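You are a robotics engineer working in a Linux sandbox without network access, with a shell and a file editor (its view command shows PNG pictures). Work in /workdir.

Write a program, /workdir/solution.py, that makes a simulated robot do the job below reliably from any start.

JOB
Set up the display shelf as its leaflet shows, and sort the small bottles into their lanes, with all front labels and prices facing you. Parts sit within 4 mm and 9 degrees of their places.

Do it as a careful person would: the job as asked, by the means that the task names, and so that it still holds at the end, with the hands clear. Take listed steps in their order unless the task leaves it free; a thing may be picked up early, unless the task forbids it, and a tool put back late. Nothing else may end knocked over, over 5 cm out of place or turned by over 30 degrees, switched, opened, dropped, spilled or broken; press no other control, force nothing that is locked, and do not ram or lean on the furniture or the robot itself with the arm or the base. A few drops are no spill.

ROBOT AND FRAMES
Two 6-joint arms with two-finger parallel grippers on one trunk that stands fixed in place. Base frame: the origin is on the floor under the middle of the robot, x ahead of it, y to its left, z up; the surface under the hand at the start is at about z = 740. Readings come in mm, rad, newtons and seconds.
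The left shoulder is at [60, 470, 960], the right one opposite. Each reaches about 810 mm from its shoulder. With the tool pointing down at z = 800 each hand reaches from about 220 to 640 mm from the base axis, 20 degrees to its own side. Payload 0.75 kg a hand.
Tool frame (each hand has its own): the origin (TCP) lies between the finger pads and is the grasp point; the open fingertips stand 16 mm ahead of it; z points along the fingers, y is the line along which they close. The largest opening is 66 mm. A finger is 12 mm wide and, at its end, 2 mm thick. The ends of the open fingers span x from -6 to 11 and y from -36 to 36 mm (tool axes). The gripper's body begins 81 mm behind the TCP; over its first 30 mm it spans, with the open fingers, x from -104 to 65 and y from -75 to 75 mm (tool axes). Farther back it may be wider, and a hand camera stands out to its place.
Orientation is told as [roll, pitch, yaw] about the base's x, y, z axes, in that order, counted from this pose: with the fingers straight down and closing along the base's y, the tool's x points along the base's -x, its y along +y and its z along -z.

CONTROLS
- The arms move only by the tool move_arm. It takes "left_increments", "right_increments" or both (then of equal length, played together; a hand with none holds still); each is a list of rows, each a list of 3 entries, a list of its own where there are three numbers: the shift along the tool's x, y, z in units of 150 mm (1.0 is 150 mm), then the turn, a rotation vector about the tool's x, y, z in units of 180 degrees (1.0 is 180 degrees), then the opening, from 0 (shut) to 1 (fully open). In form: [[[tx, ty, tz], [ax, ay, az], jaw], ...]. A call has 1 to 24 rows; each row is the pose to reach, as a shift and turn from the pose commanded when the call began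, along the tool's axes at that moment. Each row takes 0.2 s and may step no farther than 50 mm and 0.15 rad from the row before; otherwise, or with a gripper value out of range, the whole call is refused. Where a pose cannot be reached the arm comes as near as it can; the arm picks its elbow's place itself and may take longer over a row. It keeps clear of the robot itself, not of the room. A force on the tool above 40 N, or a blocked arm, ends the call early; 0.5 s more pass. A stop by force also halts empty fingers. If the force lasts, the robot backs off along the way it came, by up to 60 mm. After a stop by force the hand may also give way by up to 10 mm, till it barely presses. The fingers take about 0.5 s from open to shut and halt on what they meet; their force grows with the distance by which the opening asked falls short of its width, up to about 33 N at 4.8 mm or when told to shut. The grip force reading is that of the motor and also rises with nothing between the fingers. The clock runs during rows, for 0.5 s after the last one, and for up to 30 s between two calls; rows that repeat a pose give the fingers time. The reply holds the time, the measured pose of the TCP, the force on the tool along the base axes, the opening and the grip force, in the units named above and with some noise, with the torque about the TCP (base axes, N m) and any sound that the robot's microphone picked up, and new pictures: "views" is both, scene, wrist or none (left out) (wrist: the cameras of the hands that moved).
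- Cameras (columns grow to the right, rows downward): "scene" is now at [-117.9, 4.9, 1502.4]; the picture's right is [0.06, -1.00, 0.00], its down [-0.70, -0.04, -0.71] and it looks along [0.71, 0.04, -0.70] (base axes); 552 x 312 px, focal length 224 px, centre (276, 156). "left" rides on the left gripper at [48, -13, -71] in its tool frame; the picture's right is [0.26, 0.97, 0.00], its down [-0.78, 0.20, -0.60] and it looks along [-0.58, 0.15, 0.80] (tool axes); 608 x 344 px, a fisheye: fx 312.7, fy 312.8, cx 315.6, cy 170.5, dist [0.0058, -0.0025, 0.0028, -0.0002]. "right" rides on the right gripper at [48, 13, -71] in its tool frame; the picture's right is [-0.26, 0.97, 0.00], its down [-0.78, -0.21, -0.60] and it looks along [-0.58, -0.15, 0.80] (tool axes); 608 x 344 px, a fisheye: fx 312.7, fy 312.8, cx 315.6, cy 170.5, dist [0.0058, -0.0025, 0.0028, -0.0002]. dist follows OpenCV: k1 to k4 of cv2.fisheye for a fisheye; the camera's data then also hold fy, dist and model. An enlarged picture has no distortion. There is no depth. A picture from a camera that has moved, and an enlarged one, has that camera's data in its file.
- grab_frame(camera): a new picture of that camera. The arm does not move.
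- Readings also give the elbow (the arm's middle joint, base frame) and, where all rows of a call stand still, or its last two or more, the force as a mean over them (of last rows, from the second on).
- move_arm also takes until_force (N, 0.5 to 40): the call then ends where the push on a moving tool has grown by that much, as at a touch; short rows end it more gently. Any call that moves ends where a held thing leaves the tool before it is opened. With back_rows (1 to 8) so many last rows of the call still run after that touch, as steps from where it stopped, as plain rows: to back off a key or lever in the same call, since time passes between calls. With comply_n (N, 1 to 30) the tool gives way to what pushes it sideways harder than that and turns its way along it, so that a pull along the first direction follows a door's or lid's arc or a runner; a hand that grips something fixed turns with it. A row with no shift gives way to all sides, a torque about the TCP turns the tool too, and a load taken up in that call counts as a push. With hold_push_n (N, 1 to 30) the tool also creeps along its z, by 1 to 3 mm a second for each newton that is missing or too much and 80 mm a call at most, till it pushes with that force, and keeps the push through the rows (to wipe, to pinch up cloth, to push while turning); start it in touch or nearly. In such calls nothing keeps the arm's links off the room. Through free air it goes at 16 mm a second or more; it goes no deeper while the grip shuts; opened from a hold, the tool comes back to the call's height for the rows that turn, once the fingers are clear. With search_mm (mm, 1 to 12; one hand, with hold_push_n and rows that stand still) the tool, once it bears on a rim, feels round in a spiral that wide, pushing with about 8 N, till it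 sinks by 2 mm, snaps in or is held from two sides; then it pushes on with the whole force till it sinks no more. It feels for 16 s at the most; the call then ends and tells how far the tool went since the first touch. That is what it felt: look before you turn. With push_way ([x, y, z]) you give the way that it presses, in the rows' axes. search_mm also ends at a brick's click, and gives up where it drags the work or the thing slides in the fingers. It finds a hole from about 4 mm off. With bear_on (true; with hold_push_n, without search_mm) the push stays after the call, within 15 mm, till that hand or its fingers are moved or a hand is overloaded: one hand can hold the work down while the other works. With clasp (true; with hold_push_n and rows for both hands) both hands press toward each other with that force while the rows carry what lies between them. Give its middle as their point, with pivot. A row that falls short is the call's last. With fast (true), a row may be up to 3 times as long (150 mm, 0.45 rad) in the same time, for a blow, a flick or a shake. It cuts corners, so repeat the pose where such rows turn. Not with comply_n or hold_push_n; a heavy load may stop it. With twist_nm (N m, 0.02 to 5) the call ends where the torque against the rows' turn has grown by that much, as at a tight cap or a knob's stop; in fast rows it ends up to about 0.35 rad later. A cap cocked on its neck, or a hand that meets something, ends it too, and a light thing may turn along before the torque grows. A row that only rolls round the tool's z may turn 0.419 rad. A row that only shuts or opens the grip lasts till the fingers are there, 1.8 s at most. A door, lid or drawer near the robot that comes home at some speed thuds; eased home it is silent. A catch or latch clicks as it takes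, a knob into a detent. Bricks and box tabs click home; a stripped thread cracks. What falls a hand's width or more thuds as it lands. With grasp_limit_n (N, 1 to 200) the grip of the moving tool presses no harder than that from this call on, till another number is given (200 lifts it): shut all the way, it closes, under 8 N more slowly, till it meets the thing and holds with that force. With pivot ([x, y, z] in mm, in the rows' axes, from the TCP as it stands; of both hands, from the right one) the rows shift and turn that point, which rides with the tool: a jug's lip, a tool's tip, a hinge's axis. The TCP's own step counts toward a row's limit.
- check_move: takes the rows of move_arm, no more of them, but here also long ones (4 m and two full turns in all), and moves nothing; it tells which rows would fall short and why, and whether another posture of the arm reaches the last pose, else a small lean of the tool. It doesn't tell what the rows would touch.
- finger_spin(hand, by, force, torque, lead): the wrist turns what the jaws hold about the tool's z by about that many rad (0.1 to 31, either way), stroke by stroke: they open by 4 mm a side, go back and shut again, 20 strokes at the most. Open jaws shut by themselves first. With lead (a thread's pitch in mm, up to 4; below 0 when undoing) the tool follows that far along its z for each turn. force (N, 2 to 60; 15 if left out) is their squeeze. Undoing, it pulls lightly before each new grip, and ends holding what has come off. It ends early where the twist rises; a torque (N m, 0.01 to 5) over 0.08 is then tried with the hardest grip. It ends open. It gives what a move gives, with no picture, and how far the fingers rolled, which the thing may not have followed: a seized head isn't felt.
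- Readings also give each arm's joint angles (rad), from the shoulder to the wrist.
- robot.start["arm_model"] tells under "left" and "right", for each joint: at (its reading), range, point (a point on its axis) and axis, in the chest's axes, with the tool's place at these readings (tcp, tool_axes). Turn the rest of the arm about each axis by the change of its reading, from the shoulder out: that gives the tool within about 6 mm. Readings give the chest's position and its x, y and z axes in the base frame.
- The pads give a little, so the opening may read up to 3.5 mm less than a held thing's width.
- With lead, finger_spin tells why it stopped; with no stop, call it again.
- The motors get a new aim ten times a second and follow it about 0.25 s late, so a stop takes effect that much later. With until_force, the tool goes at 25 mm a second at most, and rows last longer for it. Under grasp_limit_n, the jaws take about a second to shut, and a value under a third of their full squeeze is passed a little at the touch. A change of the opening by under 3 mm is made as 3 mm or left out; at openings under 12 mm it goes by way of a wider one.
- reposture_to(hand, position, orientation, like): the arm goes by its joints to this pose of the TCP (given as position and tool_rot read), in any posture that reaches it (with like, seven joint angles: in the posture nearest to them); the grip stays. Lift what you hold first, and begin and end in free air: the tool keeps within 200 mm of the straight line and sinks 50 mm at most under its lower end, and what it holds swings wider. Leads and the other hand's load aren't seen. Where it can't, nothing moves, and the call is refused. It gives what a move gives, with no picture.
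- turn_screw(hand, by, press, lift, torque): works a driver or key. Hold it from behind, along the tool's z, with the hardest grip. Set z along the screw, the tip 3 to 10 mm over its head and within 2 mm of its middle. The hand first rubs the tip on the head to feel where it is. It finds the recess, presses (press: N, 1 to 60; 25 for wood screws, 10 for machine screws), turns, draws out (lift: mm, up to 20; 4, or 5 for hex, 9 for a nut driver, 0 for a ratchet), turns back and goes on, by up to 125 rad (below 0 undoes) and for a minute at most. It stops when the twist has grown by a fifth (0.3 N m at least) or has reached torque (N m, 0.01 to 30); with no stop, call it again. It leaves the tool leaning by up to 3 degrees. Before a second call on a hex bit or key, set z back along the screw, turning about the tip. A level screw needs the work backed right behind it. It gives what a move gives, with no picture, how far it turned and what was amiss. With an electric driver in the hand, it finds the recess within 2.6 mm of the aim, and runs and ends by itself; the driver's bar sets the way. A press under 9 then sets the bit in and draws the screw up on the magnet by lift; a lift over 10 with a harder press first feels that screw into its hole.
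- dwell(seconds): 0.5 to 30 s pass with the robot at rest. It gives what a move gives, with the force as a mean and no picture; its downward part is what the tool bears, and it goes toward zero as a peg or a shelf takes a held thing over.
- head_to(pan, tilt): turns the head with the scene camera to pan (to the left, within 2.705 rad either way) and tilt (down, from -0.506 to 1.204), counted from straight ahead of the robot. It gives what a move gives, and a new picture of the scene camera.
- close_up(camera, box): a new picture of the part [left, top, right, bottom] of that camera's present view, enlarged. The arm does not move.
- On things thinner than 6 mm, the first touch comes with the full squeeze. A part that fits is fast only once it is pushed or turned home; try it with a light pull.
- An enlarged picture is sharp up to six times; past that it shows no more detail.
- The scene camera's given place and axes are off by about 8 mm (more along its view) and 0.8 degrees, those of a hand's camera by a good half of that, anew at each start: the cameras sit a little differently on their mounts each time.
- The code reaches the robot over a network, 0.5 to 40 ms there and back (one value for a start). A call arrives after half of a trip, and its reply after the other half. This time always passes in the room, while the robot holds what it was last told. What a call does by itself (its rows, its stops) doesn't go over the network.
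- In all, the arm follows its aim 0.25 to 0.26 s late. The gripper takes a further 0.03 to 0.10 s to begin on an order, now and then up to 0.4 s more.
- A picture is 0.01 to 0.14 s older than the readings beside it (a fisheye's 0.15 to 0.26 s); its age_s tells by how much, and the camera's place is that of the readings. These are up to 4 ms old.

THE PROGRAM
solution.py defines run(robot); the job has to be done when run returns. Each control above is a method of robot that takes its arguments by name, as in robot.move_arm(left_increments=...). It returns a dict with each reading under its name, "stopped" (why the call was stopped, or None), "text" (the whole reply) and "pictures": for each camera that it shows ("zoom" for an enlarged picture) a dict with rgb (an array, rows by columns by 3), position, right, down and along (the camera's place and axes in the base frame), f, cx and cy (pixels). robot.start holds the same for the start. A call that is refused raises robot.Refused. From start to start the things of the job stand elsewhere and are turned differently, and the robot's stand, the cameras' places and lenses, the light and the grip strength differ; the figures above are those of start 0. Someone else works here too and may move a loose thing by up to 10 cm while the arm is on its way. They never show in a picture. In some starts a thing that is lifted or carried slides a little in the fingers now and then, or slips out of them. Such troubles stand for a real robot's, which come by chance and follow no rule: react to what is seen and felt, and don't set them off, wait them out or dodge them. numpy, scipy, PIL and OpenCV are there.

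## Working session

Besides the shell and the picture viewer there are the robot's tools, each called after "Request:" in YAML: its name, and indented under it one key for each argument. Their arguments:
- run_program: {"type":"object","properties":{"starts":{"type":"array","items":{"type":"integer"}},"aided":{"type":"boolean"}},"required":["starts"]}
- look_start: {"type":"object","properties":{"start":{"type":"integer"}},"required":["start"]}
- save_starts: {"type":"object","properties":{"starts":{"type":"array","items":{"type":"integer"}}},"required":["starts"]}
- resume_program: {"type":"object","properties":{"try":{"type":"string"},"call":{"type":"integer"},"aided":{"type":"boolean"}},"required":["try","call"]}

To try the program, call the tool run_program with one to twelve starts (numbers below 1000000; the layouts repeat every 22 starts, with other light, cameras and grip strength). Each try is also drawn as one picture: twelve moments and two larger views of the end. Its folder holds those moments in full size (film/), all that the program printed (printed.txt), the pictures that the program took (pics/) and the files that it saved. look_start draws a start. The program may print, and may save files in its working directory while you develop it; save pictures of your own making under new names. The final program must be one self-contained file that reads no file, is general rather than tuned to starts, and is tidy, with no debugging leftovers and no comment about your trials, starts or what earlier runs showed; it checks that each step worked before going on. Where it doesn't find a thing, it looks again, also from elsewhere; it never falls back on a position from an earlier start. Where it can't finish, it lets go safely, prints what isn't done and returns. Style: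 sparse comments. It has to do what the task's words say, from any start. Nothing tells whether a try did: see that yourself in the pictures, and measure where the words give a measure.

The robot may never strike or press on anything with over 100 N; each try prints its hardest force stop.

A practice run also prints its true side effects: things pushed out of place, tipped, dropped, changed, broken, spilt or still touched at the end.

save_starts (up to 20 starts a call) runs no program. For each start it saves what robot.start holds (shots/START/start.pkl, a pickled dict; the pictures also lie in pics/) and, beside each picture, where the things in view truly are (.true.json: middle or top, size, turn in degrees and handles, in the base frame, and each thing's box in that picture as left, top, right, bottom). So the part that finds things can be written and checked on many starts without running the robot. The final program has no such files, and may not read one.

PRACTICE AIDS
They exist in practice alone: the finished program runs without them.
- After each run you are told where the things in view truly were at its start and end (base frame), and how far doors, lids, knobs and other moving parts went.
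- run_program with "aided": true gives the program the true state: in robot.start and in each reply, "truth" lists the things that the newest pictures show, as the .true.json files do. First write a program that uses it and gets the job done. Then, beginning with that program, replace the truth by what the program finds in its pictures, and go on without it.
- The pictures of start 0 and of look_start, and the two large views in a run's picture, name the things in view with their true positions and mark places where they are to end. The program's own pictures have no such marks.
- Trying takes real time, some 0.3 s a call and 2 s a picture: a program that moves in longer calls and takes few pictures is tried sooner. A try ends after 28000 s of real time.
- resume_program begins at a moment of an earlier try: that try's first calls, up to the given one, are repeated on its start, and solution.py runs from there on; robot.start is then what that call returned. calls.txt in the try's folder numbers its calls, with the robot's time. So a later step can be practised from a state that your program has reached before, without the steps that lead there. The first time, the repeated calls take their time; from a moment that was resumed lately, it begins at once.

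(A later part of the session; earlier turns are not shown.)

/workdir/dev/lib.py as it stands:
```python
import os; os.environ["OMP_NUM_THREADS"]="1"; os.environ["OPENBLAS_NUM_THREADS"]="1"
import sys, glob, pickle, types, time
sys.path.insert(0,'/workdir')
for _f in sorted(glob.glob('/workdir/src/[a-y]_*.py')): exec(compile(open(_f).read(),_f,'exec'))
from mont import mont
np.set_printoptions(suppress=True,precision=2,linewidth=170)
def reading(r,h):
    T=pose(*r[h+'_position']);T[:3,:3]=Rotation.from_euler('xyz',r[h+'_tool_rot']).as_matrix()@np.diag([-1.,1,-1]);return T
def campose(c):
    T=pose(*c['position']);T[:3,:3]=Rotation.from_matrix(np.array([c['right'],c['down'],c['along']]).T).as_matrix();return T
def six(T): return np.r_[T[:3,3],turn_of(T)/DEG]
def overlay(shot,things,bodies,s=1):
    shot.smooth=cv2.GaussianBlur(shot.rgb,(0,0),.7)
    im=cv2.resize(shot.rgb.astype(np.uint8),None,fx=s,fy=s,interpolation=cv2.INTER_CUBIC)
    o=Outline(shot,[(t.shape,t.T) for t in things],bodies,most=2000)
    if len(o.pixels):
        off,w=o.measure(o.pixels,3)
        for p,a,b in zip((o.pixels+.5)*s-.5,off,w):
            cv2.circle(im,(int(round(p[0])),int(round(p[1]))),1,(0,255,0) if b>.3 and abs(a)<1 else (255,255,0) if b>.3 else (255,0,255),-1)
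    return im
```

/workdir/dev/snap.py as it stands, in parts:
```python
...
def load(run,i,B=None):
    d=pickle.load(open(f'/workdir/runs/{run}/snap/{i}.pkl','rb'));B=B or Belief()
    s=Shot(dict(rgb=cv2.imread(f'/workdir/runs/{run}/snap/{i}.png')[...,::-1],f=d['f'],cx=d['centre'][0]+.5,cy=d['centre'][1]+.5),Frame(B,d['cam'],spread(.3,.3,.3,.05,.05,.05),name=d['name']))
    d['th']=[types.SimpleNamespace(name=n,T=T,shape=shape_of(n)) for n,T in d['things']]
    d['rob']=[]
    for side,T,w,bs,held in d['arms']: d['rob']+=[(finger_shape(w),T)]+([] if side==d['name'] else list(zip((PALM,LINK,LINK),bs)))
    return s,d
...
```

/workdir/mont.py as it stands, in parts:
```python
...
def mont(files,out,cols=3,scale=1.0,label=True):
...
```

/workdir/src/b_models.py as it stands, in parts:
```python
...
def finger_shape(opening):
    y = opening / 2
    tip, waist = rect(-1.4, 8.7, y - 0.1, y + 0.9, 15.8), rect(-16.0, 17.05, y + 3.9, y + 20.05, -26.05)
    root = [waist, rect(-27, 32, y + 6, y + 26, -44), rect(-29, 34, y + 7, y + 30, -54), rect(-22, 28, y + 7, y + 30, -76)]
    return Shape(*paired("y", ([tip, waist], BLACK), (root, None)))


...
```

```bash
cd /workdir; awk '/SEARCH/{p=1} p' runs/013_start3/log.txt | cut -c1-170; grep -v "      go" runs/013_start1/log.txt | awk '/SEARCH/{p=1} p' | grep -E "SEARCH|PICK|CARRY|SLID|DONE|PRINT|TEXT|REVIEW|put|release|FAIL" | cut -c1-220
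```

```text
[42 11] SEARCH 10011 True 7 set() [0 1 2 3]
[43 44]       go left [333.  69. 930.] err [-0.3  1.6 -0.9] [-0.   0.1 -0. ] w 66.0 
[44 44]    fit left  0.67 FAIL  0.1s
[44 44]    fit left 4 things 0.83 [-5.6 -4.9 -3.9  0.9  0.4 -1.8]  0.3s
[45 48]       go left [393. 129. 900.] err [ 0.2  1.6 -4.1] [ 0.4  0.4 -0.2] w 66.0 
[46 48]    fit left  0.74 [ 1.8 -1.6 -2.   0.1 -0.   0.1]  0.1s
[46 48]    fit left 4 things 0.81 [-0.6 -0.5 -0.6  0.3  0.2  0.2]  0.1s
[47 53]       go left [343.  -1. 890.] err [-0.8 -0.8 -0.3] [ 0.2  0.1 -0. ] w 66.0 
[48 53]    fit left  0.72 [-0.  0. -0.  0.  0.  0.]  0.0s
[48 53]    fit left 4 things 0.91 [-0.5  0.5  0.1  0.1  0.  -0.1]  0.1s
[49 56]       go left [333.  79. 850.] err [-0.6 -1.1  1.6] [-0.3 -0.1  0.1] w 66.0 
[50 56]    fit left  0.66 FAIL  0.0s
[50 56]    fit left 4 things 0.88 [-1.1  0.3  0.3 -0.  -0.1 -0.1]  0.1s
[51 60]       go left [363.  89. 870.] err [ 1.1  1.3 -1.6] [ 0.1 -0.3  0.3] w 66.0 
[52 60]    fit left  0.7 [ 0. -0. -0.  0.  0. -0.]  0.0s
[52 60]    fit left 4 things 0.87 [ 0.  -0.2 -0.1  0.   0.   0. ]  0.1s
[53 63]       go left [313. 109. 910.] err [-0.4 -1.1  1.3] [-0.  -0.1  0.2] w 66.0 
[54 63]    fit left  0.69 FAIL  0.0s
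[54 63]    fit left 4 things 0.85 [ 0.1 -0.3 -0.   0.  -0.1 -0. ]  0.1s
[55 66]       go left [353.  49. 950.] err [-1.5  0.2 -1.5] [ 0.2  0.3 -0. ] w 66.0 
[56 66]    fit left  0.64 FAIL  0.0s
[56 66]    fit left 4 things 0.89 [-0.1  0.3 -0.1  0.1  0.   0. ]  0.1s
[57 70]       go left [ 250.  540. 1080.] err [-0.1 -1.7  2.4] [ 0.2 -0.4 -0.2] w 66.0 
[59 75]       go right [ 333. -151.  930.] err [-0.2  0.2 -0.7] [-0.3  0.1 -0. ] w 66.0 
[60 75]    fit right  0.6 FAIL  0.1s
[60 75]    fit right 4 things 0.75 [-1.2 -3.2  9.3  2.1 -1.2  5.1]  0.3s
[61 79]       go right [ 393. -211.  900.] err [-1.4 -1.2 -3.3] [-0.3  0.3  0. ] w 66.0 
[62 79]    fit right  0.72 [ 4.5 -4.2 -6.2  0.1 -0.1 -0.2]  0.1s
[62 79]    fit right 4 things 0.76 [ 0.5  0.6 -0.2  0.2 -0.3 -0.2]  0.1s
[63 84]       go right [343. -81. 890.] err [-1.2 -0.8 -1.3] [ 0.   0.1 -0.1] w 66.0 
[64 84]    fit right  0.69 FAIL  0.0s
[64 84]    fit right 4 things 0.82 [-0.1 -0.1 -0.   0.  -0.1  0. ]  0.1s
[65 87]       go right [ 334. -161.  850.] err [1.4 1.3 3.6] [ 0.3 -0.3 -0.1] w 66.0 
[66 87]    fit right  0.63 FAIL  0.0s
[66 87]    fit right 4 things 0.86 [ 0.5  0.2  0.  -0.1  0.   0. ]  0.1s
[67 91]       go right [ 364. -171.  870.] err [ 0.2  0.7 -1.7] [0.2 0.1 0.5] w 66.0 
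[68 91]    fit right  0.66 FAIL  0.0s
[68 91]    fit right 4 things 0.84 [ 0.1 -0.3  0.1  0.1 -0.   0.1]  0.1s
[69 93]       go right [ 314. -191.  910.] err [ 1.4 -1.6  2. ] [-0.1 -0.  -0.3] w 66.0 
[70 93]    fit right  0.65 FAIL  0.0s
[70 93]    fit right 4 things 0.81 [ 0.1 -0.   0.  -0.1 -0.  -0. ]  0.1s
[71 96]       go right [ 354. -131.  950.] err [-1.3  0.3  0.2] [-0.   0.1  0.2] w 66.0 
[72 96]    fit right  0.7 FAIL  0.0s
[72 96]    fit right 4 things 0.8 [-0.3  0.   0.2  0.1  0.   0.1]  0.1s
[72 96] PRINT Stopped: the right hand's camera does not find the shelf.
[73 100]       go right [ 250. -540. 1080.] err [ 0.2 -0.  -1.6] [-0.2 -0.5 -0.2] w 66.0 
[74 101] PRINT Not done: the whole job
[42 13] SEARCH 10011 True 7 set() [0 1 2 3]
[54 66]    fit right  0.67 FAIL  0.1s
[62 82] PICK left divider [266. 260. 748.  -0.  -0.  -1.] tool z [0.01, 0.34, -0.94] x [0.02, 0.94, 0.34] at [  0. -56.  36.] room 0.47
[74 101] CARRY left divider [494. -11. 757.  -0.   0. -90.]
[80 109]    fit scene divider None FAIL est-true [ 0.9  1.4 -1.8] yaw 0 tilt 1/1 0.0s
[80 109]   put
[83 112]    fit scene divider None FAIL est-true [ 0.3  0.9 -2.5] yaw 0 tilt 0/0 0.0s
[89 117]    fit scene divider None FAIL est-true [ 0.7  0.9 -3.6] yaw 0 tilt 0/1 0.0s
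[99 128]    fit scene divider None FAIL est-true [ 0.6  1.2 -3.2] yaw 0 tilt 0/1 0.0s
[99 128]    release [-0.2  1.3  1.4 -0.   1.3  0.1] [ 0.5 -0.1  0.1]
[104 132]    fit scene divider None FAIL est-true [0.6 2.7 0.1] yaw -0 tilt 1/0 0.0s
[104 132] DONE divider [-0.9  1.1 -0.  -0.   0.5 -0.3] est-true [0.6 2.7 0.1] yaw -0 tilt 1/0 wall 184 cpu 36
[104 132] PICK left divider [333. 259. 748.  -0.  -0.  -1.] tool z [0.01, 0.17, -0.98] x [-0.02, -0.98, -0.17] at [ 0.  2. 39.] room 0.42
[116 154] CARRY left divider [494.  67. 757.  -0.   0. -90.]
[122 162]   put
[130 169]    fit left 4 things None FAIL  0.0s
[145 183]    fit left 4 things None FAIL  0.0s
[159 195]    release [-1.2  1.8 -1.2 -0.4  1.8 -2.9] [ 0.6 -0.3  0.3]
[164 199] DONE divider [-0.3  0.4 -0.   0.  -0.5 -0. ] est-true [0.6 1.5 1.1] yaw 0 tilt 0/0 wall 287 cpu 42
[164 199] PICK left divider [299. 260. 748.  -0.  -0.  -1.] tool z [0.0, -0.0, -1.0] x [0.02, 1.0, -0.0] at [ 0. -4. 38.] room 0.35
[173 213]    fit left divider 0.35 FAIL est-true [-1.   2.6  0.2] yaw -0 tilt 0/0 0.0s
[174 213] CARRY left divider [494. 145. 757.  -0.   0. -90.]
[180 221]   put
[190 229]    release [-0.1  1.9 -3.  -1.5  1.9  0.1] [-1.1  1.  -0.5]
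[195 234] DONE divider [-1.8  3.  -4.8  0.3  1.8 -0. ] est-true [ 2.8  2.9 -4.7] yaw 0 tilt 2/0 wall 344 cpu 46
[195 234] PICK left divider [497. 147. 752.   2.   1. -90.] tool z [0.18, 0.03, -0.98] x [0.98, -0.0, 0.18] at [ 0. -5. 37.] room 0.39
[207 247]    fit scene divider None FAIL est-true [ 1.7  1.6 -4.8] yaw 0 tilt 2/2 0.0s
[207 247] CARRY left divider [494. 145. 757.  -0.   0. -90.]
[210 249]    fit scene divider None FAIL est-true [ 1.7  0.7 -4.7] yaw 0 tilt 2/2 0.0s
[213 251]   put
[216 254]    fit scene divider None FAIL est-true [ 1.8  0.6 -3.8] yaw 0 tilt 0/1 0.0s
[222 258]    fit scene divider None FAIL est-true [ 1.4  1.  -4. ] yaw 0 tilt 1/1 0.0s
[222 258]    release [-0.3  2.   0.7  0.   2.1 -2.9] [1.3 0.2 0.1]
[227 263] DONE divider [ 1.4  1.6  1.2  0.9 -0.2 -0.4] est-true [1.2 0.7 1.3] yaw -0 tilt 1/0 wall 393 cpu 49
[227 263] PICK left front guard [643.  63. 748.  -0.  -0.  -4.] tool z [0.15, -0.51, -0.85] x [-0.17, -0.86, 0.49] at [ -1. 109.  35.] room 0.03
[238 285]    fit left 4 things 0.42 FAIL  0.1s
[239 285] CARRY left front guard [407.  67. 757.   0.   0.   0.]
[241 288]    fit left 4 things 0.47 FAIL  0.0s
[247 295]    fit left front guard 0.43 FAIL est-true [-0.2  2.   1.8] yaw -0 tilt 0/0 0.0s
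[248 295]   put
[250 298]    fit left front guard 0.32 FAIL est-true [-1.3  1.5  0.3] yaw -1 tilt 0/1 0.0s
[251 298] SLID [-1.9 -0.4 -4.7  0.5  8.6  0.4]
[256 304]    fit left front guard None FAIL est-true [ 0.4  0.1 -4.1] yaw 0 tilt 0/8 0.0s
[257 304] SLID [ 6.4 -0.8 -3.5  0.9 -7.   0.7]
[264 314]    fit left front guard None FAIL est-true [  4.7  -1.2 -14.4] yaw 1 tilt 0/4 0.0s
[265 314] SLID [ 1.  -1.1  4.9 -2.3  0.   0.4]
[269 319]    fit left front guard None FAIL est-true [ 5.  -0.7 -9.3] yaw 1 tilt 0/2 0.1s
[269 319]    fit left front guard 0.28 FAIL est-true [ 5.  -0.7 -9.3] yaw 1 tilt 0/2 0.1s
[270 319] SLID [-2.2  0.1  3.9 -0.8  0.2 -0.2]
[274 324]    fit left front guard 0.21 FAIL est-true [ 2.6  0.4 -5.7] yaw 1 tilt 0/1 0.1s
[279 330]    fit left front guard None FAIL est-true [ 3.3  0.2 -5.4] yaw 0 tilt 1/0 0.0s
[282 332]    fit left front guard 0.24 FAIL est-true [ 2.4 -0.1 -5.4] yaw 0 tilt 0/0 0.0s
[282 332]    fit left front guard 0.23 FAIL est-true [ 2.4 -0.1 -5.4] yaw 0 tilt 0/0 0.1s
[283 332] SLID [-2.9  0.8  6.5 -1.1 -1.8 -0.8]
[291 340]    fit scene front guard 0.39 FAIL  0.0s
[291 340] SLID [ -8.8 -13.8 -35.5   0.5   5.6  -0.1]
[293 344]    fit left front guard None FAIL  0.1s
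[294 344] SLID [-24.3   7.5  21.8  -8.9  10.2  -9.2]
[304 355]    fit scene front guard 0.38 FAIL  0.1s
[304 355]    fit scene front guard 0.4 FAIL  0.1s
[304 355]    fit scene front guard 0.28 FAIL  0.1s
[313 366]    fit left front guard 0.3 FAIL  0.0s
[313 366]    fit left front guard None FAIL  0.1s
[314 366] SLID [-0.8 -0.3 -7.4 -0.5  1.3 -0.1]
[315 369] PRINT Trouble: the front guard does not go into its place.
[316 370] CARRY left front guard [407.  67. 757.  -0.  -0.   0.]
[319 372]    fit scene front guard 0.01 FAIL  0.0s
[319 372]    fit scene front guard 0.08 FAIL  0.1s
[319 372]    fit scene front guard 0.14 FAIL  0.1s
[322 374]    fit scene front guard 0.07 FAIL  0.1s
[322 374]    fit scene front guard 0.02 FAIL  0.1s
[322 374]    fit scene front guard 0.1 FAIL  0.1s
[322 374] SLID [-3.7 -1.3 -1.5  0.3  3.1 -0.5]
[322 374]   put
[324 376]    fit left front guard 0.35 FAIL  0.0s
[325 376]    fit scene front guard 0.42 FAIL  0.1s
[325 376]    fit scene front guard 0.44 FAIL  0.1s
[325 376] SLID [ -7.7  20.8 -58.5   2.2   8.6   0.5]
[329 381]    fit scene front guard 0.3 FAIL  0.0s
[329 381]    fit scene front guard 0.34 FAIL  0.1s
[329 381]    fit scene front guard 0.24 FAIL  0.1s
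[329 381] SLID [-7.   6.6  7.5 -0.5  0.5 -0.5]
[331 385] PRINT Trouble: the left arm cannot reach its aim.
[332 386] CARRY left front guard [643.  63. 748.   0.  -0.  -4.]
[334 388]    fit left front guard 0.24 FAIL  0.0s
[335 388]    fit scene front guard 0.06 FAIL  0.0s
[335 388]    fit scene front guard 0.11 FAIL  0.1s
[335 388]    fit scene front guard 0.44 FAIL  0.1s
[335 388] SLID [-8.9  8.4  4.3  2.6  0.8  0.8]
[335 388] CARRY left front guard [643.  63. 748.   0.   0.  -4.]
[338 392]    fit scene front guard 0.28 FAIL  0.1s
[338 392]    fit scene front guard 0.37 FAIL  0.1s
[338 392]    fit scene front guard 0.38 FAIL  0.1s
[338 392] SLID [ 0.4  5.4  0.7  0.3 -1.9 -0.2]
[338 392]   put
[341 397]    fit left front guard 0.4 FAIL  0.1s
[342 397]    fit scene front guard 0.37 FAIL  0.1s
[342 397] SLID [-1.4  5.2 -6.3 -3.6  2.4  0.4]
[352 409] SLID [  1.1   8.3 -18.2   0.4   3.1   0.3]
[355 412]    fit scene front guard 0.35 FAIL  0.0s
[355 412]    fit scene front guard 0.38 FAIL  0.1s
[355 412] SLID [-17.2  10.4 -37.6  -4.5   8.7  -5.2]
[362 420] SLID [-6.6  9.4  4.5  0.3 -0.9  0.1]
[366 424]    fit scene front guard 0.21 FAIL  0.0s
[366 424] SLID [-15.9   4.9  -3.4   1.3   5.    1.1]
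[369 427]    fit scene front guard 0.32 FAIL  0.0s
[369 427]    fit scene front guard 0.39 FAIL  0.0s
[369 427] SLID [-7.8 74.5 -4.  17.2 -1.1  3.8]
[372 432]    fit left front guard 0.39 FAIL  0.0s
[373 432] SLID [-13.3  29.3   3.5  -4.7   1.6  -0.3]
[377 437]    fit scene front guard 0.4 FAIL  0.0s
[377 437] SLID [ -5.9   7.6 -10.3  -0.6   3.1  -1.5]
[379 440]    fit left front guard 0.44 FAIL  0.0s
[380 440]    fit scene front guard 0.37 FAIL  0.0s
[380 440] SLID [ -7.   -0.  -16.1  -4.5   3.2  -0.2]
[384 444]    fit scene front guard 0.39 FAIL  0.0s
[384 444] SLID [-0.3  5.  -0.4 -0.9 -1.7 -1.3]
[394 456]    fit scene front guard 0.14 FAIL  0.0s
[394 456]    fit scene front guard 0.18 FAIL  0.0s
[394 456] SLID [-30.8  55.8   9.4  12.3   1.2  14.5]
[396 460] PRINT Trouble: the front guard does not go into its place.
[397 461] CARRY left front guard [407.  67. 757.   0.  -0.   0.]
[399 463]    fit left 4 things None FAIL  0.0s
[399 463]    fit left front guard None FAIL  0.0s
[400 463]    fit scene front guard 0.29 FAIL  0.0s
[400 463] SLID [-35.5  -2.3 -17.8  -5.3   9.   -1.6]
[400 463] CARRY left front guard [407.  67. 757.   0.  -0.   0.]
[402 465]    fit left 4 things None FAIL  0.0s
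[402 465]    fit left front guard None FAIL  0.0s
[403 465]    fit scene front guard 0.37 FAIL  0.1s
[403 465] SLID [  6.7  -7.8 -17.9   0.1   3.7   0.7]
[403 465] CARRY left front guard [407.  67. 757.   0.  -0.   0.]
[405 468]    fit left 4 things None FAIL  0.0s
[405 468]    fit left front guard None FAIL  0.0s
[406 468] SLID [-16.1   6.6   7.3   1.2   0.6   2.6]
[406 468] CARRY left front guard [407.  67. 757.   0.  -0.   0.]
[408 470]    fit left 4 things None FAIL  0.0s
[408 470]    fit left front guard None FAIL  0.0s
[409 470]    fit scene front guard 0.39 FAIL  0.0s
[409 470]    fit scene front guard 0.37 FAIL  0.1s
[409 470]    fit scene front guard 0.4 FAIL  0.1s
[409 470] PRINT Trouble: the front guard is not seen in the fingers.
[410 472] CARRY left front guard [407.  67. 757.   0.  -0.   0.]
[412 475]    fit left front guard None FAIL  0.0s
[413 475]    fit scene front guard 0.38 FAIL  0.0s
[413 475]    fit scene front guard 0.39 FAIL  0.1s
[413 475] SLID [-6.1 -0.8  9.3  0.7  0.  -4.5]
[413 475] CARRY left front guard [407.  67. 757.   0.  -0.   0.]
[415 478]    fit left 4 things None FAIL  0.0s
[415 478]    fit left front guard None FAIL  0.0s
[416 478] SLID [ 2.7 -5.5 -1.7 -2.1 -1.  -1.4]
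[416 478] CARRY left front guard [407.  67. 757.   0.  -0.   0.]
[418 480]    fit left 4 things None FAIL  0.0s
[418 480]    fit left front guard None FAIL  0.0s
[419 480]    fit scene front guard 0.42 FAIL  0.0s
[419 480]    fit scene front guard 0.43 FAIL  0.1s
[419 480] SLID [-8.6 -4.3  3.3 -1.4 -0.4 -6.1]
[419 480] CARRY left front guard [407.  67. 757.   0.  -0.   0.]
[421 482]    fit left 4 things None FAIL  0.0s
[421 482]    fit left front guard None FAIL  0.0s
[422 482]    fit scene front guard 0.44 FAIL  0.1s
[422 482]    fit scene front guard 0.31 FAIL  0.1s
[422 482]   put
[422 482] PRINT Trouble: the left arm cannot reach its aim.
[423 483] CARRY left front guard [407.  67. 757.   0.  -0.   0.]
[425 485]    fit left 4 things None FAIL  0.0s
[425 485]    fit left front guard None FAIL  0.0s
[426 485]    fit scene front guard 0.42 FAIL  0.0s
[426 485]    fit scene front guard 0.3 FAIL  0.1s
[426 485] SLID [-8.5 23.3  4.8  1.5  0.5 -3.1]
[426 485] CARRY left front guard [407.  67. 757.   0.  -0.   0.]
[428 487]    fit left 4 things None FAIL  0.0s
[428 487]    fit left front guard None FAIL  0.0s
[429 487]    fit scene front guard 0.28 FAIL  0.1s
[429 487] SLID [-7.2 22.5  3.2  1.4  0.6 -3. ]
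[429 487] CARRY left front guard [407.  67. 757.   0.  -0.   0.]
[431 490]    fit left 4 things None FAIL  0.0s
[431 490]    fit left front guard None FAIL  0.0s
[432 490]    fit scene front guard 0.32 FAIL  0.1s
[432 490]   put
[432 490] PRINT Trouble: the left arm cannot reach its aim.
[433 491] PRINT Stopped: the front guard does not get in its slot.
[439 504] PRINT Not done: the front guard in its slot, the toilet cleaner ticket at lane 1, the bathroom cleaner ticket at lane 2, the bleach ticket at lane 3, the floor cleaner ticket at lane 4, the toilet cleaner in th
```

```bash
cd /workdir/dev; rm -f ../m*.png; python3 snap.py 013_start3 1 64 66 56; cp ../m.png ../m1.png; python3 snap.py 013_start1 1 238 247 256 239 251 257; sed -n '/^\[227 /,/^\[283 /p' ../runs/013_start1/log.txt | cut -c1-190
```

```text
[227 263]    fit scene divider 0.59 [ 0.8  0.1 -0.2  0.  -0.1  0.1] est-true [-0.7  2.3 -0.1] yaw 0 tilt 1/0 0.0s
[227 263]    fit scene divider 0.64 [ 2.4 -0.  -0.3 -0.3 -1.7  0.2] est-true [-0.6  1.  -0.3] yaw 0 tilt 1/0 0.0s
[227 263]    fit scene divider 0.7 [ 2.4  2.3  1.4  0.9 -1.4 -0.1] est-true [1.2 0.7 1.3] yaw -0 tilt 1/0 0.0s
[227 263] DONE divider [ 1.4  1.6  1.2  0.9 -0.2 -0.4] est-true [1.2 0.7 1.3] yaw -0 tilt 1/0 wall 393 cpu 49
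[227 263]   plan front guard 16.4 0.5s
[227 263] PICK left front guard [643.  63. 748.  -0.  -0.  -4.] tool z [0.15, -0.51, -0.85] x [-0.17, -0.86, 0.49] at [ -1. 109.  35.] room 0.03
[228 266]       go left [489. 148. 855.] err [-1.1  0.4 -1.3] [-0.   0.   0.1] w 17.9 
[229 270]       go left [496. 134. 890.] err [0.1 0.4 1.9] [ 0.2 -0.4 -0.1] w 17.9 
[230 274]       go left [503. 120. 927.] err [ 0.6  0.9 -2.3] [-0.2  0.1  0.2] w 17.9 
[230 274]       go left [503. 120. 927.] err [ 0.6  0.9 -2.3] [-0.2  0.1  0.2] w 17.9 
[231 277]       go left [649. 172. 891.] err [-1.2 -0.5 -0.8] [ 0.2  0.1 -0.4] w 17.9 
[232 279]       go left [649. 172. 816.] err [0.2 0.1 0.4] [-0.   0.   0.2] w 17.9 
[233 279]    fit left 4 things 0.64 [-0.2  0.5  0.1  0.1  0.3  0.2]  0.1s
[233 279]    fit left front guard 0.86 [ 0.   0.3 -0.1 -0.   0.  -0. ] est-true [-1.1  2.7  0. ] yaw 0 tilt 0/0 0.0s
[234 279]    fit scene front guard 0.93 [-0.6 -1.  -0.4 -0.   0.2 -0. ] est-true [-1.2  2.3  0. ] yaw 0 tilt 0/0 0.0s
[235 282]       go left [649. 172. 783.] err [ 1.   0.8 -1.5] [0.  0.  0.3] w 17.9 
[236 282]    grip left 0 3.0 27.3 shift [ 1.1 -0.3  0.1  0.1  0.2  0.8]
[237 285]       go left [650. 171. 812.] err [1.9 0.2 1.7] [ 0.  -0.  -0.1] w 3.0 F[15.1, -5.8, -4.8]
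[238 285]    fit left 4 things 0.42 FAIL  0.1s
[238 285]    fit left front guard 0.77 [-0.5 -0.9  3.6 -1.6  0.1 -0.2] est-true [-2.2  3.1  3.5] yaw 0 tilt 13/13 0.0s
[239 285]    fit scene front guard 0.95 [ 0.3 -0.5 -1.8  1.  -0.8 -0.1] est-true [-1.9  2.2  1.8] yaw 0 tilt 13/13 0.0s
[239 285]   plan front guard 5.5 0.4s
[239 285] CARRY left front guard [407.  67. 757.   0.   0.   0.]
[240 288]       go left [652. 172. 904.] err [-1.9 -0.4 -8.2] [ 0.2  0.9 -0.3] w 3.0 
[241 288]    fit left 4 things 0.47 FAIL  0.0s
[241 288]    fit left front guard 0.81 [ 0.4  0.4 -1.9  0.6 -0.   0.2] est-true [0.2 1.  0.5] yaw 0 tilt 12/12 0.0s
[242 288]    fit scene front guard 0.87 [-0.4  0.4 -0.2 -0.2 -0.   0.1] est-true [0.  1.4 0.2] yaw 0 tilt 12/12 0.0s
[243 292]       go left [ 493.   84. 1012.] err [-1.   0.4  0.9] [-0.2 -0.6  0. ] w 3.0 
[244 292]    fit left 4 things 0.64 [-0.5 -1.3  1.8  0.   0.2 -0. ]  0.1s
[244 292]    fit left front guard 0.78 [-0.6  0.1 -0.8  0.3  0.7 -0. ] est-true [-0.9  0.6 -3.2] yaw -0 tilt 1/0 0.0s
[245 292]    fit scene front guard 0.82 [ 1.   0.1  2.7 -0.2 -0.  -0. ] est-true [-0.2  0.7 -0.5] yaw -0 tilt 0/0 0.0s
[246 295]       go left [404. 176. 862.] err [ 2.7 -0.7  5.9] [-0.4 -0.5  0.3] w 3.0 
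[247 295]    fit left 4 things 0.71 [-0.2  0.2 -0.3  0.  -0.1 -0. ]  0.1s
[247 295]    fit left front guard 0.43 FAIL est-true [-0.2  2.   1.8] yaw -0 tilt 0/0 0.0s
[247 295]    fit left front guard 0.81 [-0.2 -0.5 -0.4  0.1 -0.4 -0.4] est-true [-0.5  1.5  1.4] yaw -1 tilt 1/0 0.1s
[247 295]    fit left front guard 0.83 [ 3.5 -1.  -1.9 -1.4 -7.  -0.4] est-true [ 0.9  1.5 -0.3] yaw -1 tilt 7/0 0.1s
[248 295]    fit scene front guard 0.96 [-0.  -0.6 -0.8 -0.7 -0.4  0.1] est-true [-0.6  1.2  0.5] yaw -1 tilt 1/0 0.0s
[248 295]   put
[249 298]       go left [406. 176. 833.] err [-0.8  0.7  0.8] [ 0.  -0.2 -0.1] w 3.0 
[250 298]    fit left 4 things 0.67 [-0.2  0.2  0.1 -0.  -0.  -0. ]  0.1s
[250 298]    fit left front guard 0.32 FAIL est-true [-1.3  1.5  0.3] yaw -1 tilt 0/1 0.0s
[250 298]    fit left front guard 0.56 [ 3.9  0.5 -6.6  1.3 -0.1  0.3] est-true [ 2.6  1.6 -6.3] yaw -1 tilt 1/1 0.1s
[250 298]    fit left front guard 0.74 [ 2.7  2.4 -8.2  3.9  0.4 -0.4] est-true [ 1.6  2.5 -7.9] yaw -1 tilt 4/1 0.1s
[251 298]    fit scene front guard 0.93 [-4.7 -2.5  3.7 -3.5  8.2  0.4] est-true [-0.3  1.  -4.6] yaw -1 tilt 8/1 0.1s
[251 298] SLID [-1.9 -0.4 -4.7  0.5  8.6  0.4]
[252 301]       go left [402. 177. 837.] err [ 0.6 -2.1  1.8] [-0.2  0.1 -0.3] w 3.0 
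[253 302]       go left [402. 177. 837.] err [ 0.3 -1.3  1.7] [-0.4  0.  -0.2] w 3.0 
[254 303]       go left [402. 177. 837.] err [-0.2  0.6 -0.2] [-0.  -0.1  0.1] w 3.0 
[255 304]       go left [403. 177. 824.] err [-0.8 -0.3 -0.1] [-0.  -0.  -0.2] w 3.0 
[256 304]    fit left 4 things 0.71 [-0.2 -0.2 -0.3  0.1  0.  -0. ]  0.1s
[256 304]    fit left front guard None FAIL est-true [ 0.4  0.1 -4.1] yaw 0 tilt 0/8 0.0s
[257 304]    fit scene front guard 0.68 [-0.1 -0.3 -1.4 -0.1 -0.1  0. ] est-true [ 0.4 -0.1 -5.5] yaw 0 tilt 0/8 0.0s
[257 304]    fit scene front guard 0.95 [ 6.3 -0.8 -3.4  0.9 -7.1  0.7] est-true [ 4.3 -1.  -7.7] yaw 1 tilt 7/8 0.1s
[257 304] SLID [ 6.4 -0.8 -3.5  0.9 -7.   0.7]
[258 307]       go left [403. 178. 826.] err [-1.   1.1 -1.6] [0.3 0.3 0.2] w 3.0 
[259 308]       go left [403. 178. 826.] err [-0.9  0.4 -0.7] [ 0.2  0.3 -0.2] w 3.0 
[260 309]       go left [403. 178. 826.] err [-0.3  0.5  0.5] [ 0.   0.3 -0.1] w 3.0 
[261 310]       go left [403. 178. 826.] err [ 1.4 -0.5  0.7] [-0.2 -0.4  0.2] w 3.0 
[262 311]       go left [403. 178. 826.] err [-0.6 -0.2 -0.1] [0.2 0.1 0. ] w 3.0 
[263 314]       go left [403. 178. 794.] err [ 1.8 -1.   2.7] [-0.2 -0.4 -0.1] w 3.0 F[1.4, -0.8, 4.3]
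[264 314]    fit left 4 things 0.67 [-0.3  0.2 -0.   0.  -0.  -0.1]  0.1s
[264 314]    fit left front guard None FAIL est-true [  4.7  -1.2 -14.4] yaw 1 tilt 0/4 0.0s
[265 314]    fit scene front guard 0.89 [ 1.2 -1.   5.  -2.4  0.   0.4] est-true [ 5.7 -1.4 -9.3] yaw 2 tilt 3/4 0.0s
[265 314] SLID [ 1.  -1.1  4.9 -2.3  0.   0.4]
[266 317]       go left [402. 178. 839.] err [-0.7  0.9 -1.5] [ 0.1  0.2 -0.3] w 3.0 
[267 318]       go left [402. 178. 839.] err [ 1.2 -1.1  1.3] [ 0.1 -0.4  0.2] w 3.0 
[268 319]       go left [402. 178. 839.] err [ 0.3 -0.4  0.6] [-0.3 -0.1  0.1] w 3.0 
[269 319]    fit left 4 things 0.59 [-0.   0.   0.   0.  -0.  -0.1]  0.1s
[269 319]    fit left front guard 0.65 [-2.5  0.4  2.  -0.1  0.5 -0.3] est-true [ 2.7 -0.3 -7.3] yaw 1 tilt 0/2 0.0s
[269 319]    fit left front guard None FAIL est-true [ 5.  -0.7 -9.3] yaw 1 tilt 0/2 0.1s
[269 319]    fit left front guard 0.28 FAIL est-true [ 5.  -0.7 -9.3] yaw 1 tilt 0/2 0.1s
[270 319]    fit scene front guard 0.89 [ 0.6 -0.2  2.  -0.7 -0.4  0.1] est-true [ 2.8 -0.3 -5.2] yaw 1 tilt 1/2 0.0s
[270 319] SLID [-2.2  0.1  3.9 -0.8  0.2 -0.2]
[271 321]       go left [404. 177. 837.] err [-1.9  1.  -1.4] [-0.   0.3  0.1] w 3.0 
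[272 322]       go left [404. 177. 837.] err [-0.3  0.2 -1. ] [-0.   0.2  0.1] w 3.0 
[273 324]       go left [405. 177. 824.] err [ 0.8 -1.2  1.2] [-0.2 -0.2 -0.2] w 3.0 
[274 324]    fit left 4 things 0.65 [ 0.2  0.  -0.   0.  -0.   0. ]  0.1s
[274 324]    fit left front guard 0.47 [ 0.7  0.2 -0.5  0.  -0.3  0.1] est-true [ 3.2  0.5 -6.1] yaw 1 tilt 1/1 0.0s
[274 324]    fit left front guard 0.55 [-0.8  0.6 -4.8  1.  -0.  -0.7] est-true [  1.8   0.6 -10.5] yaw 0 tilt 1/1 0.1s
[274 324]    fit left front guard 0.21 FAIL est-true [ 2.6  0.4 -5.7] yaw 1 tilt 0/1 0.1s
[275 324]    fit scene front guard 0.91 [ 1.6 -0.8  4.7 -1.6 -1.6  0.3] est-true [ 2.8  0.4 -4.8] yaw 0 tilt 2/1 0.1s
[276 326]       go left [404. 177. 825.] err [-0.2  0.4 -0.9] [0.2 0.1 0. ] w 3.0 
[277 327]       go left [404. 177. 825.] err [-0.1  0.1 -0.4] [ 0.   0.1 -0.1] w 3.0 
[278 330]       go left [404. 177. 793.] err [ 2.3 -0.5  2. ] [ 0.1 -0.5  0.2] w 3.0 F[1.9, -0.9, 3.9]
[279 330]    fit left 4 things 0.75 [-0.   0.1 -0.   0.  -0.   0. ]  0.1s
[279 330]    fit left front guard None FAIL est-true [ 3.3  0.2 -5.4] yaw 0 tilt 1/0 0.0s
[280 330]    fit scene front guard 0.95 [-0.1 -0.  -0.3  0.2  0.1 -0. ] est-true [ 3.3  0.1 -5.7] yaw 0 tilt 0/0 0.0s
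[281 332]       go left [403. 177. 838.] err [0.6 0.3 0.3] [ 0.2 -0.1  0.1] w 3.0 
[282 332]    fit left 4 things 0.59 [-0.  -0.1 -0.   0.   0.  -0.1]  0.1s
[282 332]    fit left front guard 0.24 FAIL est-true [ 2.4 -0.1 -5.4] yaw 0 tilt 0/0 0.0s
[282 332]    fit left front guard 0.54 [-2.  -1.4 11.4 -2.3 -1.9 -0.4] est-true [-0.2 -0.7  5.9] yaw -0 tilt 3/0 0.1s
[282 332]    fit left front guard 0.23 FAIL est-true [ 2.4 -0.1 -5.4] yaw 0 tilt 0/0 0.1s
[283 332]    fit scene front guard 0.92 [-1.6  2.3 -5.   1.2  0.3 -0.4] est-true [-1.   1.1 -0.1] yaw -0 tilt 2/0 0.1s
```

View /workdir/m1.png

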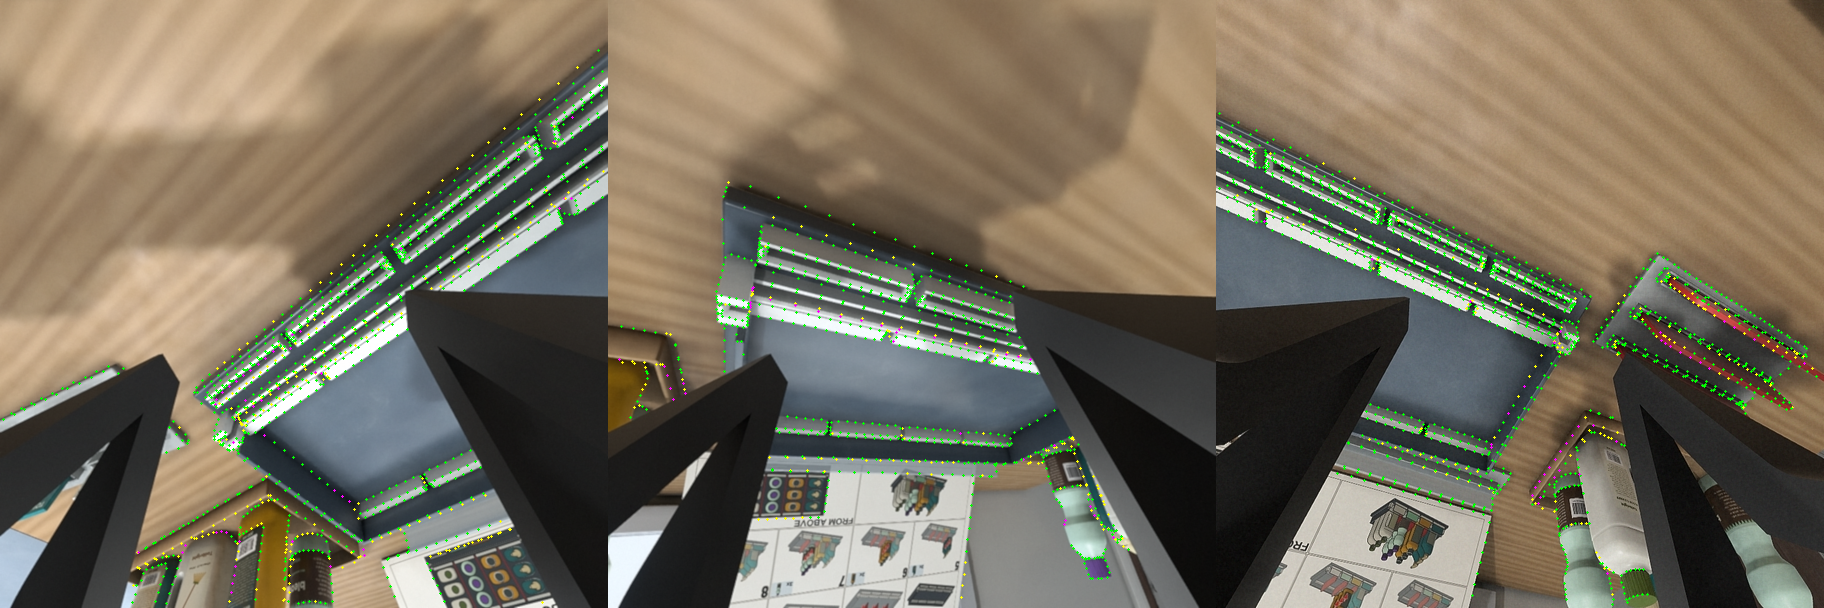

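View /workdir/m.png

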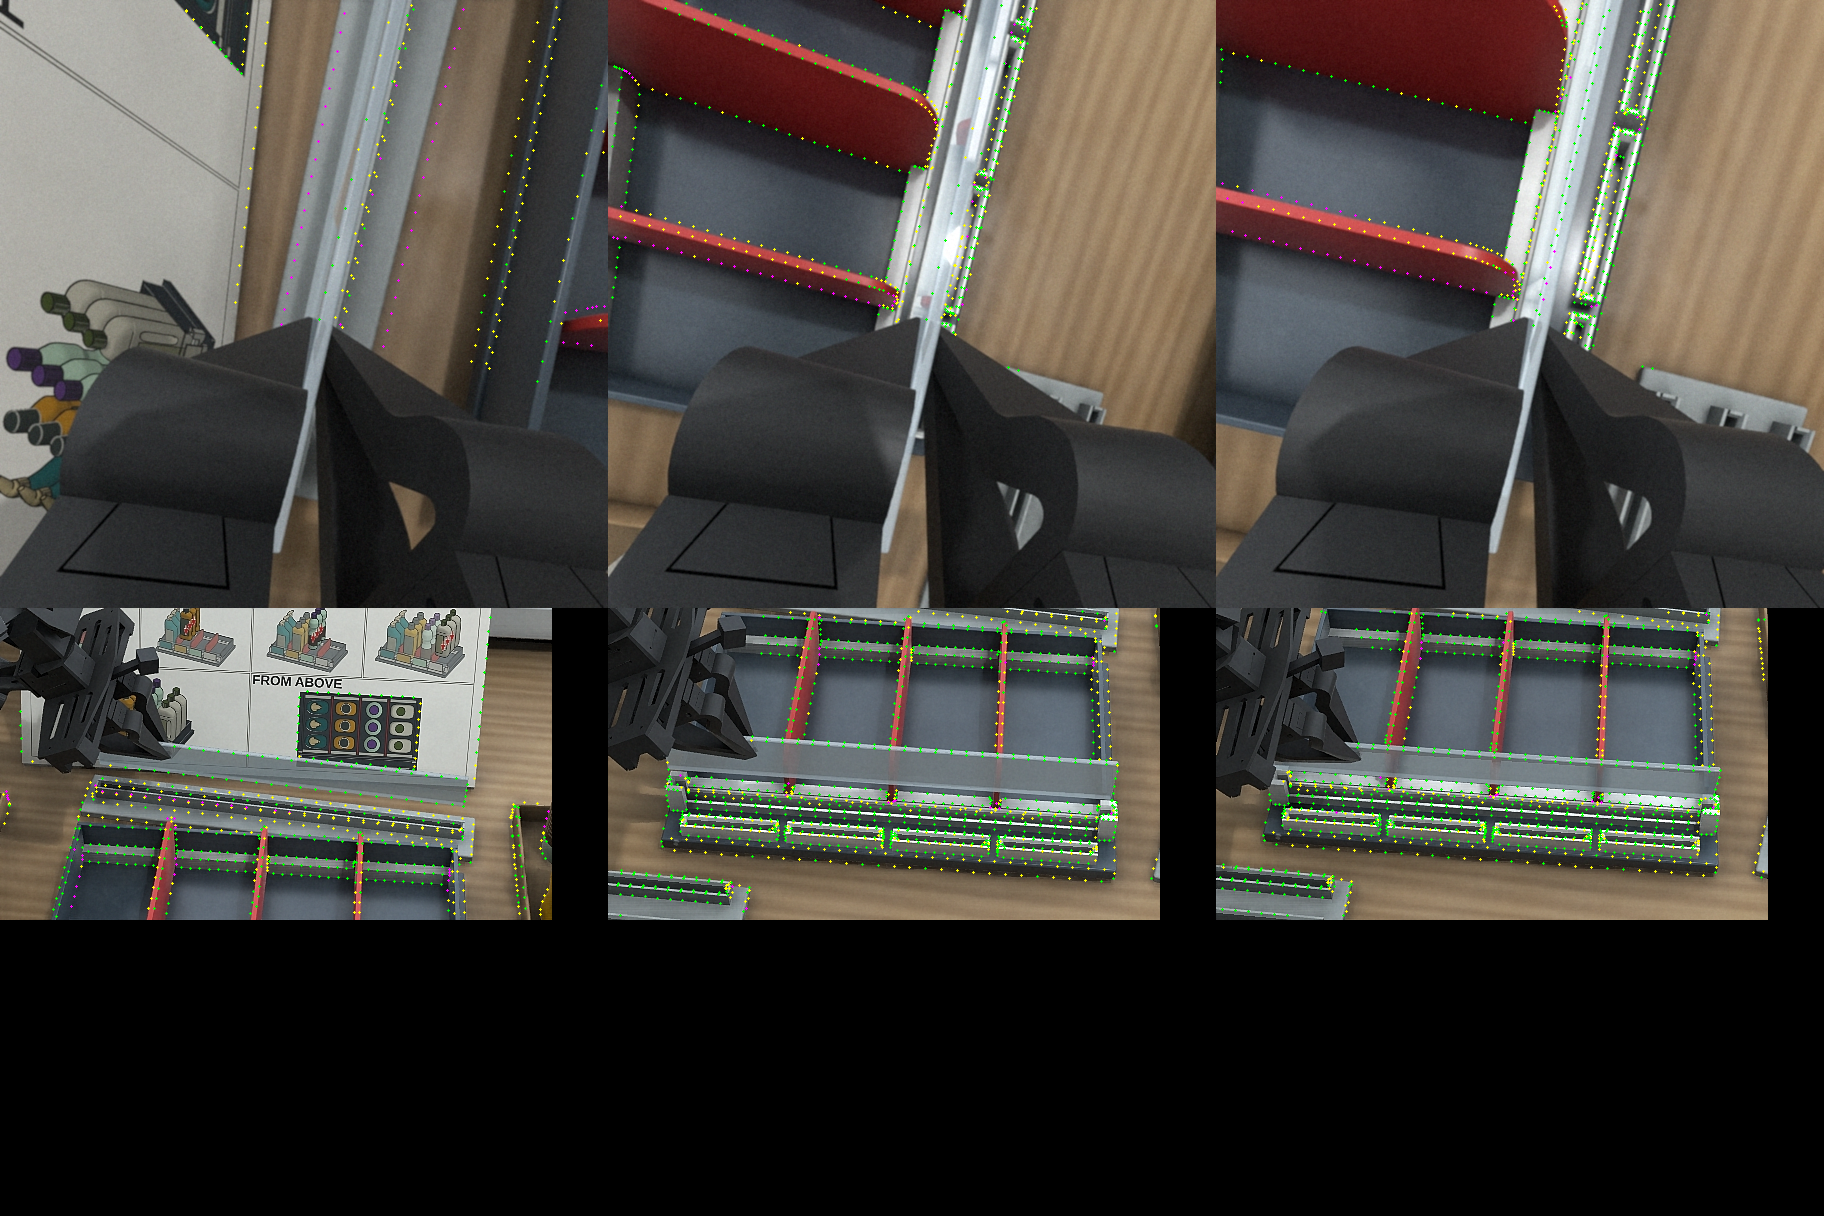

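```bash
cd /workdir/dev; rm -f ../m*.png; cat > t19.py <<'E'
from snap import *
ims=[]
for i in (64,66,56):
    s,d=load('013_start3',i); side,T,w,bs,held=[a for a in d['arms'] if a[0]==d['name']][0]
    h=types.SimpleNamespace(T=T,shape=finger_shape(w)); ims.append(overlay(s,[h],[(h.shape,T)],1)[250:])
mont(ims,'/workdir/m1.png',3)
E
python3 t19.py; python3 snap.py 013_start1 1 189 194 226 190 195 227;  sed -n '/^\[180 /,/^\[195 /p' ../runs/013_start1/log.txt | cut -c1-190
```

```text
[180 221]    fit scene divider 0.88 [-0.7 -1.   1.1 -0.7 -0.2 -0.2] est-true [ 0.1  2.  -1.4] yaw -0 tilt 1/0 0.0s
[180 221]   put
[181 224]       go left [484. 145. 811.] err [-0.7  0.4 -1.9] [-0.1  0.4 -0.2] w 2.9 
[182 224]    fit left 4 things 0.79 [-0.  -0.2  0.  -0.   0.  -0. ]  0.1s
[182 224]    fit left divider 0.85 [ 0.   0.2 -0.3  0.1  0.1  0. ] est-true [ 0.4  1.3 -1.3] yaw 0 tilt 0/1 0.0s
[183 224]    fit scene divider 0.85 [-0.2  0.   0.2  0.1 -0.   0. ] est-true [ 0.4  1.4 -1.1] yaw 0 tilt 0/1 0.0s
[184 225]       go left [488. 145. 810.] err [-1.  -0.8 -0.8] [ 0.2  0.1 -0.1] w 2.9 
[185 225]    fit left 4 things 0.79 [ 0.2  0.1 -0.2 -0.  -0.   0. ]  0.1s
[185 225]    fit left divider 0.83 [ 0.1  0.1 -0.4 -0.   0.  -0. ] est-true [ 0.6  1.  -1.8] yaw -0 tilt 0/1 0.0s
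[186 225]    fit scene divider 0.87 [-0.1  0.3  0.2  0.2  0.   0.1] est-true [ 0.8  1.  -1.7] yaw 0 tilt 0/1 0.0s
[187 227]       go left [488. 146. 810.] err [-0.5 -0.5 -0.5] [ 0.2 -0.1 -0.3] w 2.9 
[188 229]       go left [488. 146. 792.] err [ 0.9 -0.2  1.9] [-0.1 -0.2  0. ] w 2.9 F[-2.5, 0.9, 6.4]
[189 229]    fit left 4 things 0.73 [-0.2  0.2  0.1 -0.   0.   0. ]  0.1s
[189 229]    fit left divider 0.57 [ 0.   0.2 -0.3  0.1  0.  -0.1] est-true [ 0.7  0.8 -2.3] yaw 0 tilt 0/1 0.0s
[189 229]    fit left divider 0.62 [-0.6  0.6 -1.2  0.8  0.8 -0. ] est-true [ 0.8  1.  -3.2] yaw 0 tilt 1/1 0.1s
[189 229]    fit left divider 0.72 [-0.3  1.4 -2.6  2.   0.9  0.3] est-true [ 1.   0.7 -4.5] yaw 1 tilt 2/1 0.1s
[190 229]    fit scene divider 0.69 [-0.7 -0.2  2.1 -3.3  0.2 -0.9] est-true [ 2.4  1.3 -2.4] yaw -0 tilt 2/1 0.0s
[190 229]    fit scene divider 0.66 [ 0.5 -4.8  0.2 -6.2 -0.6 -1.1] est-true [-0.7  0.4 -4.6] yaw -1 tilt 4/1 0.0s
[190 229]    fit scene divider 0.71 [  0.7 -17.4  -0.7 -13.6  -1.1   0.2] est-true [-9.8  0.4 -6.5] yaw 1 tilt 11/1 0.1s
[190 229]    release [-0.1  1.9 -3.  -1.5  1.9  0.1] [-1.1  1.  -0.5]
[191 231]       go left [489. 145. 794.] err [ 0.  -0.  -0.1] [-0. -0.  0.] w 2.9 F[-1.6, 1.4, 5.7]
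[192 232]    grip left 18.0 17.9 0.1 shift [-0.1 -0.3  1.  -0.   0.1 -0. ]
[193 234]       go left [489. 146. 841.] err [-0.5  0.6 -3.5] [-0.   0.3 -0.1] w 17.9 
[194 234]    fit left 4 things 0.77 [-0. -0.  0. -0.  0. -0.]  0.1s
[194 234]    fit left divider 0.51 [-1.3  0.8 -0.1  0.   0.2 -0.2] est-true [ 1.1  3.  -0. ] yaw -0 tilt 1/1 0.1s
[194 234]    fit left divider 0.55 [-0.9 -1.2 -2.6  0.1  0.3 -0.2] est-true [-0.9  2.6 -2.5] yaw -0 tilt 1/1 0.1s
[194 234]    fit left divider 0.67 [-2.8  3.  -7.5  1.6  3.   0.2] est-true [ 2.6  3.3 -7.5] yaw 0 tilt 4/1 0.2s
[195 234]    fit scene divider 0.76 [ 1.  -0.2  2.9 -1.2 -1.9 -0.2] est-true [ 2.8  2.9 -4.7] yaw 0 tilt 2/0 0.0s
```

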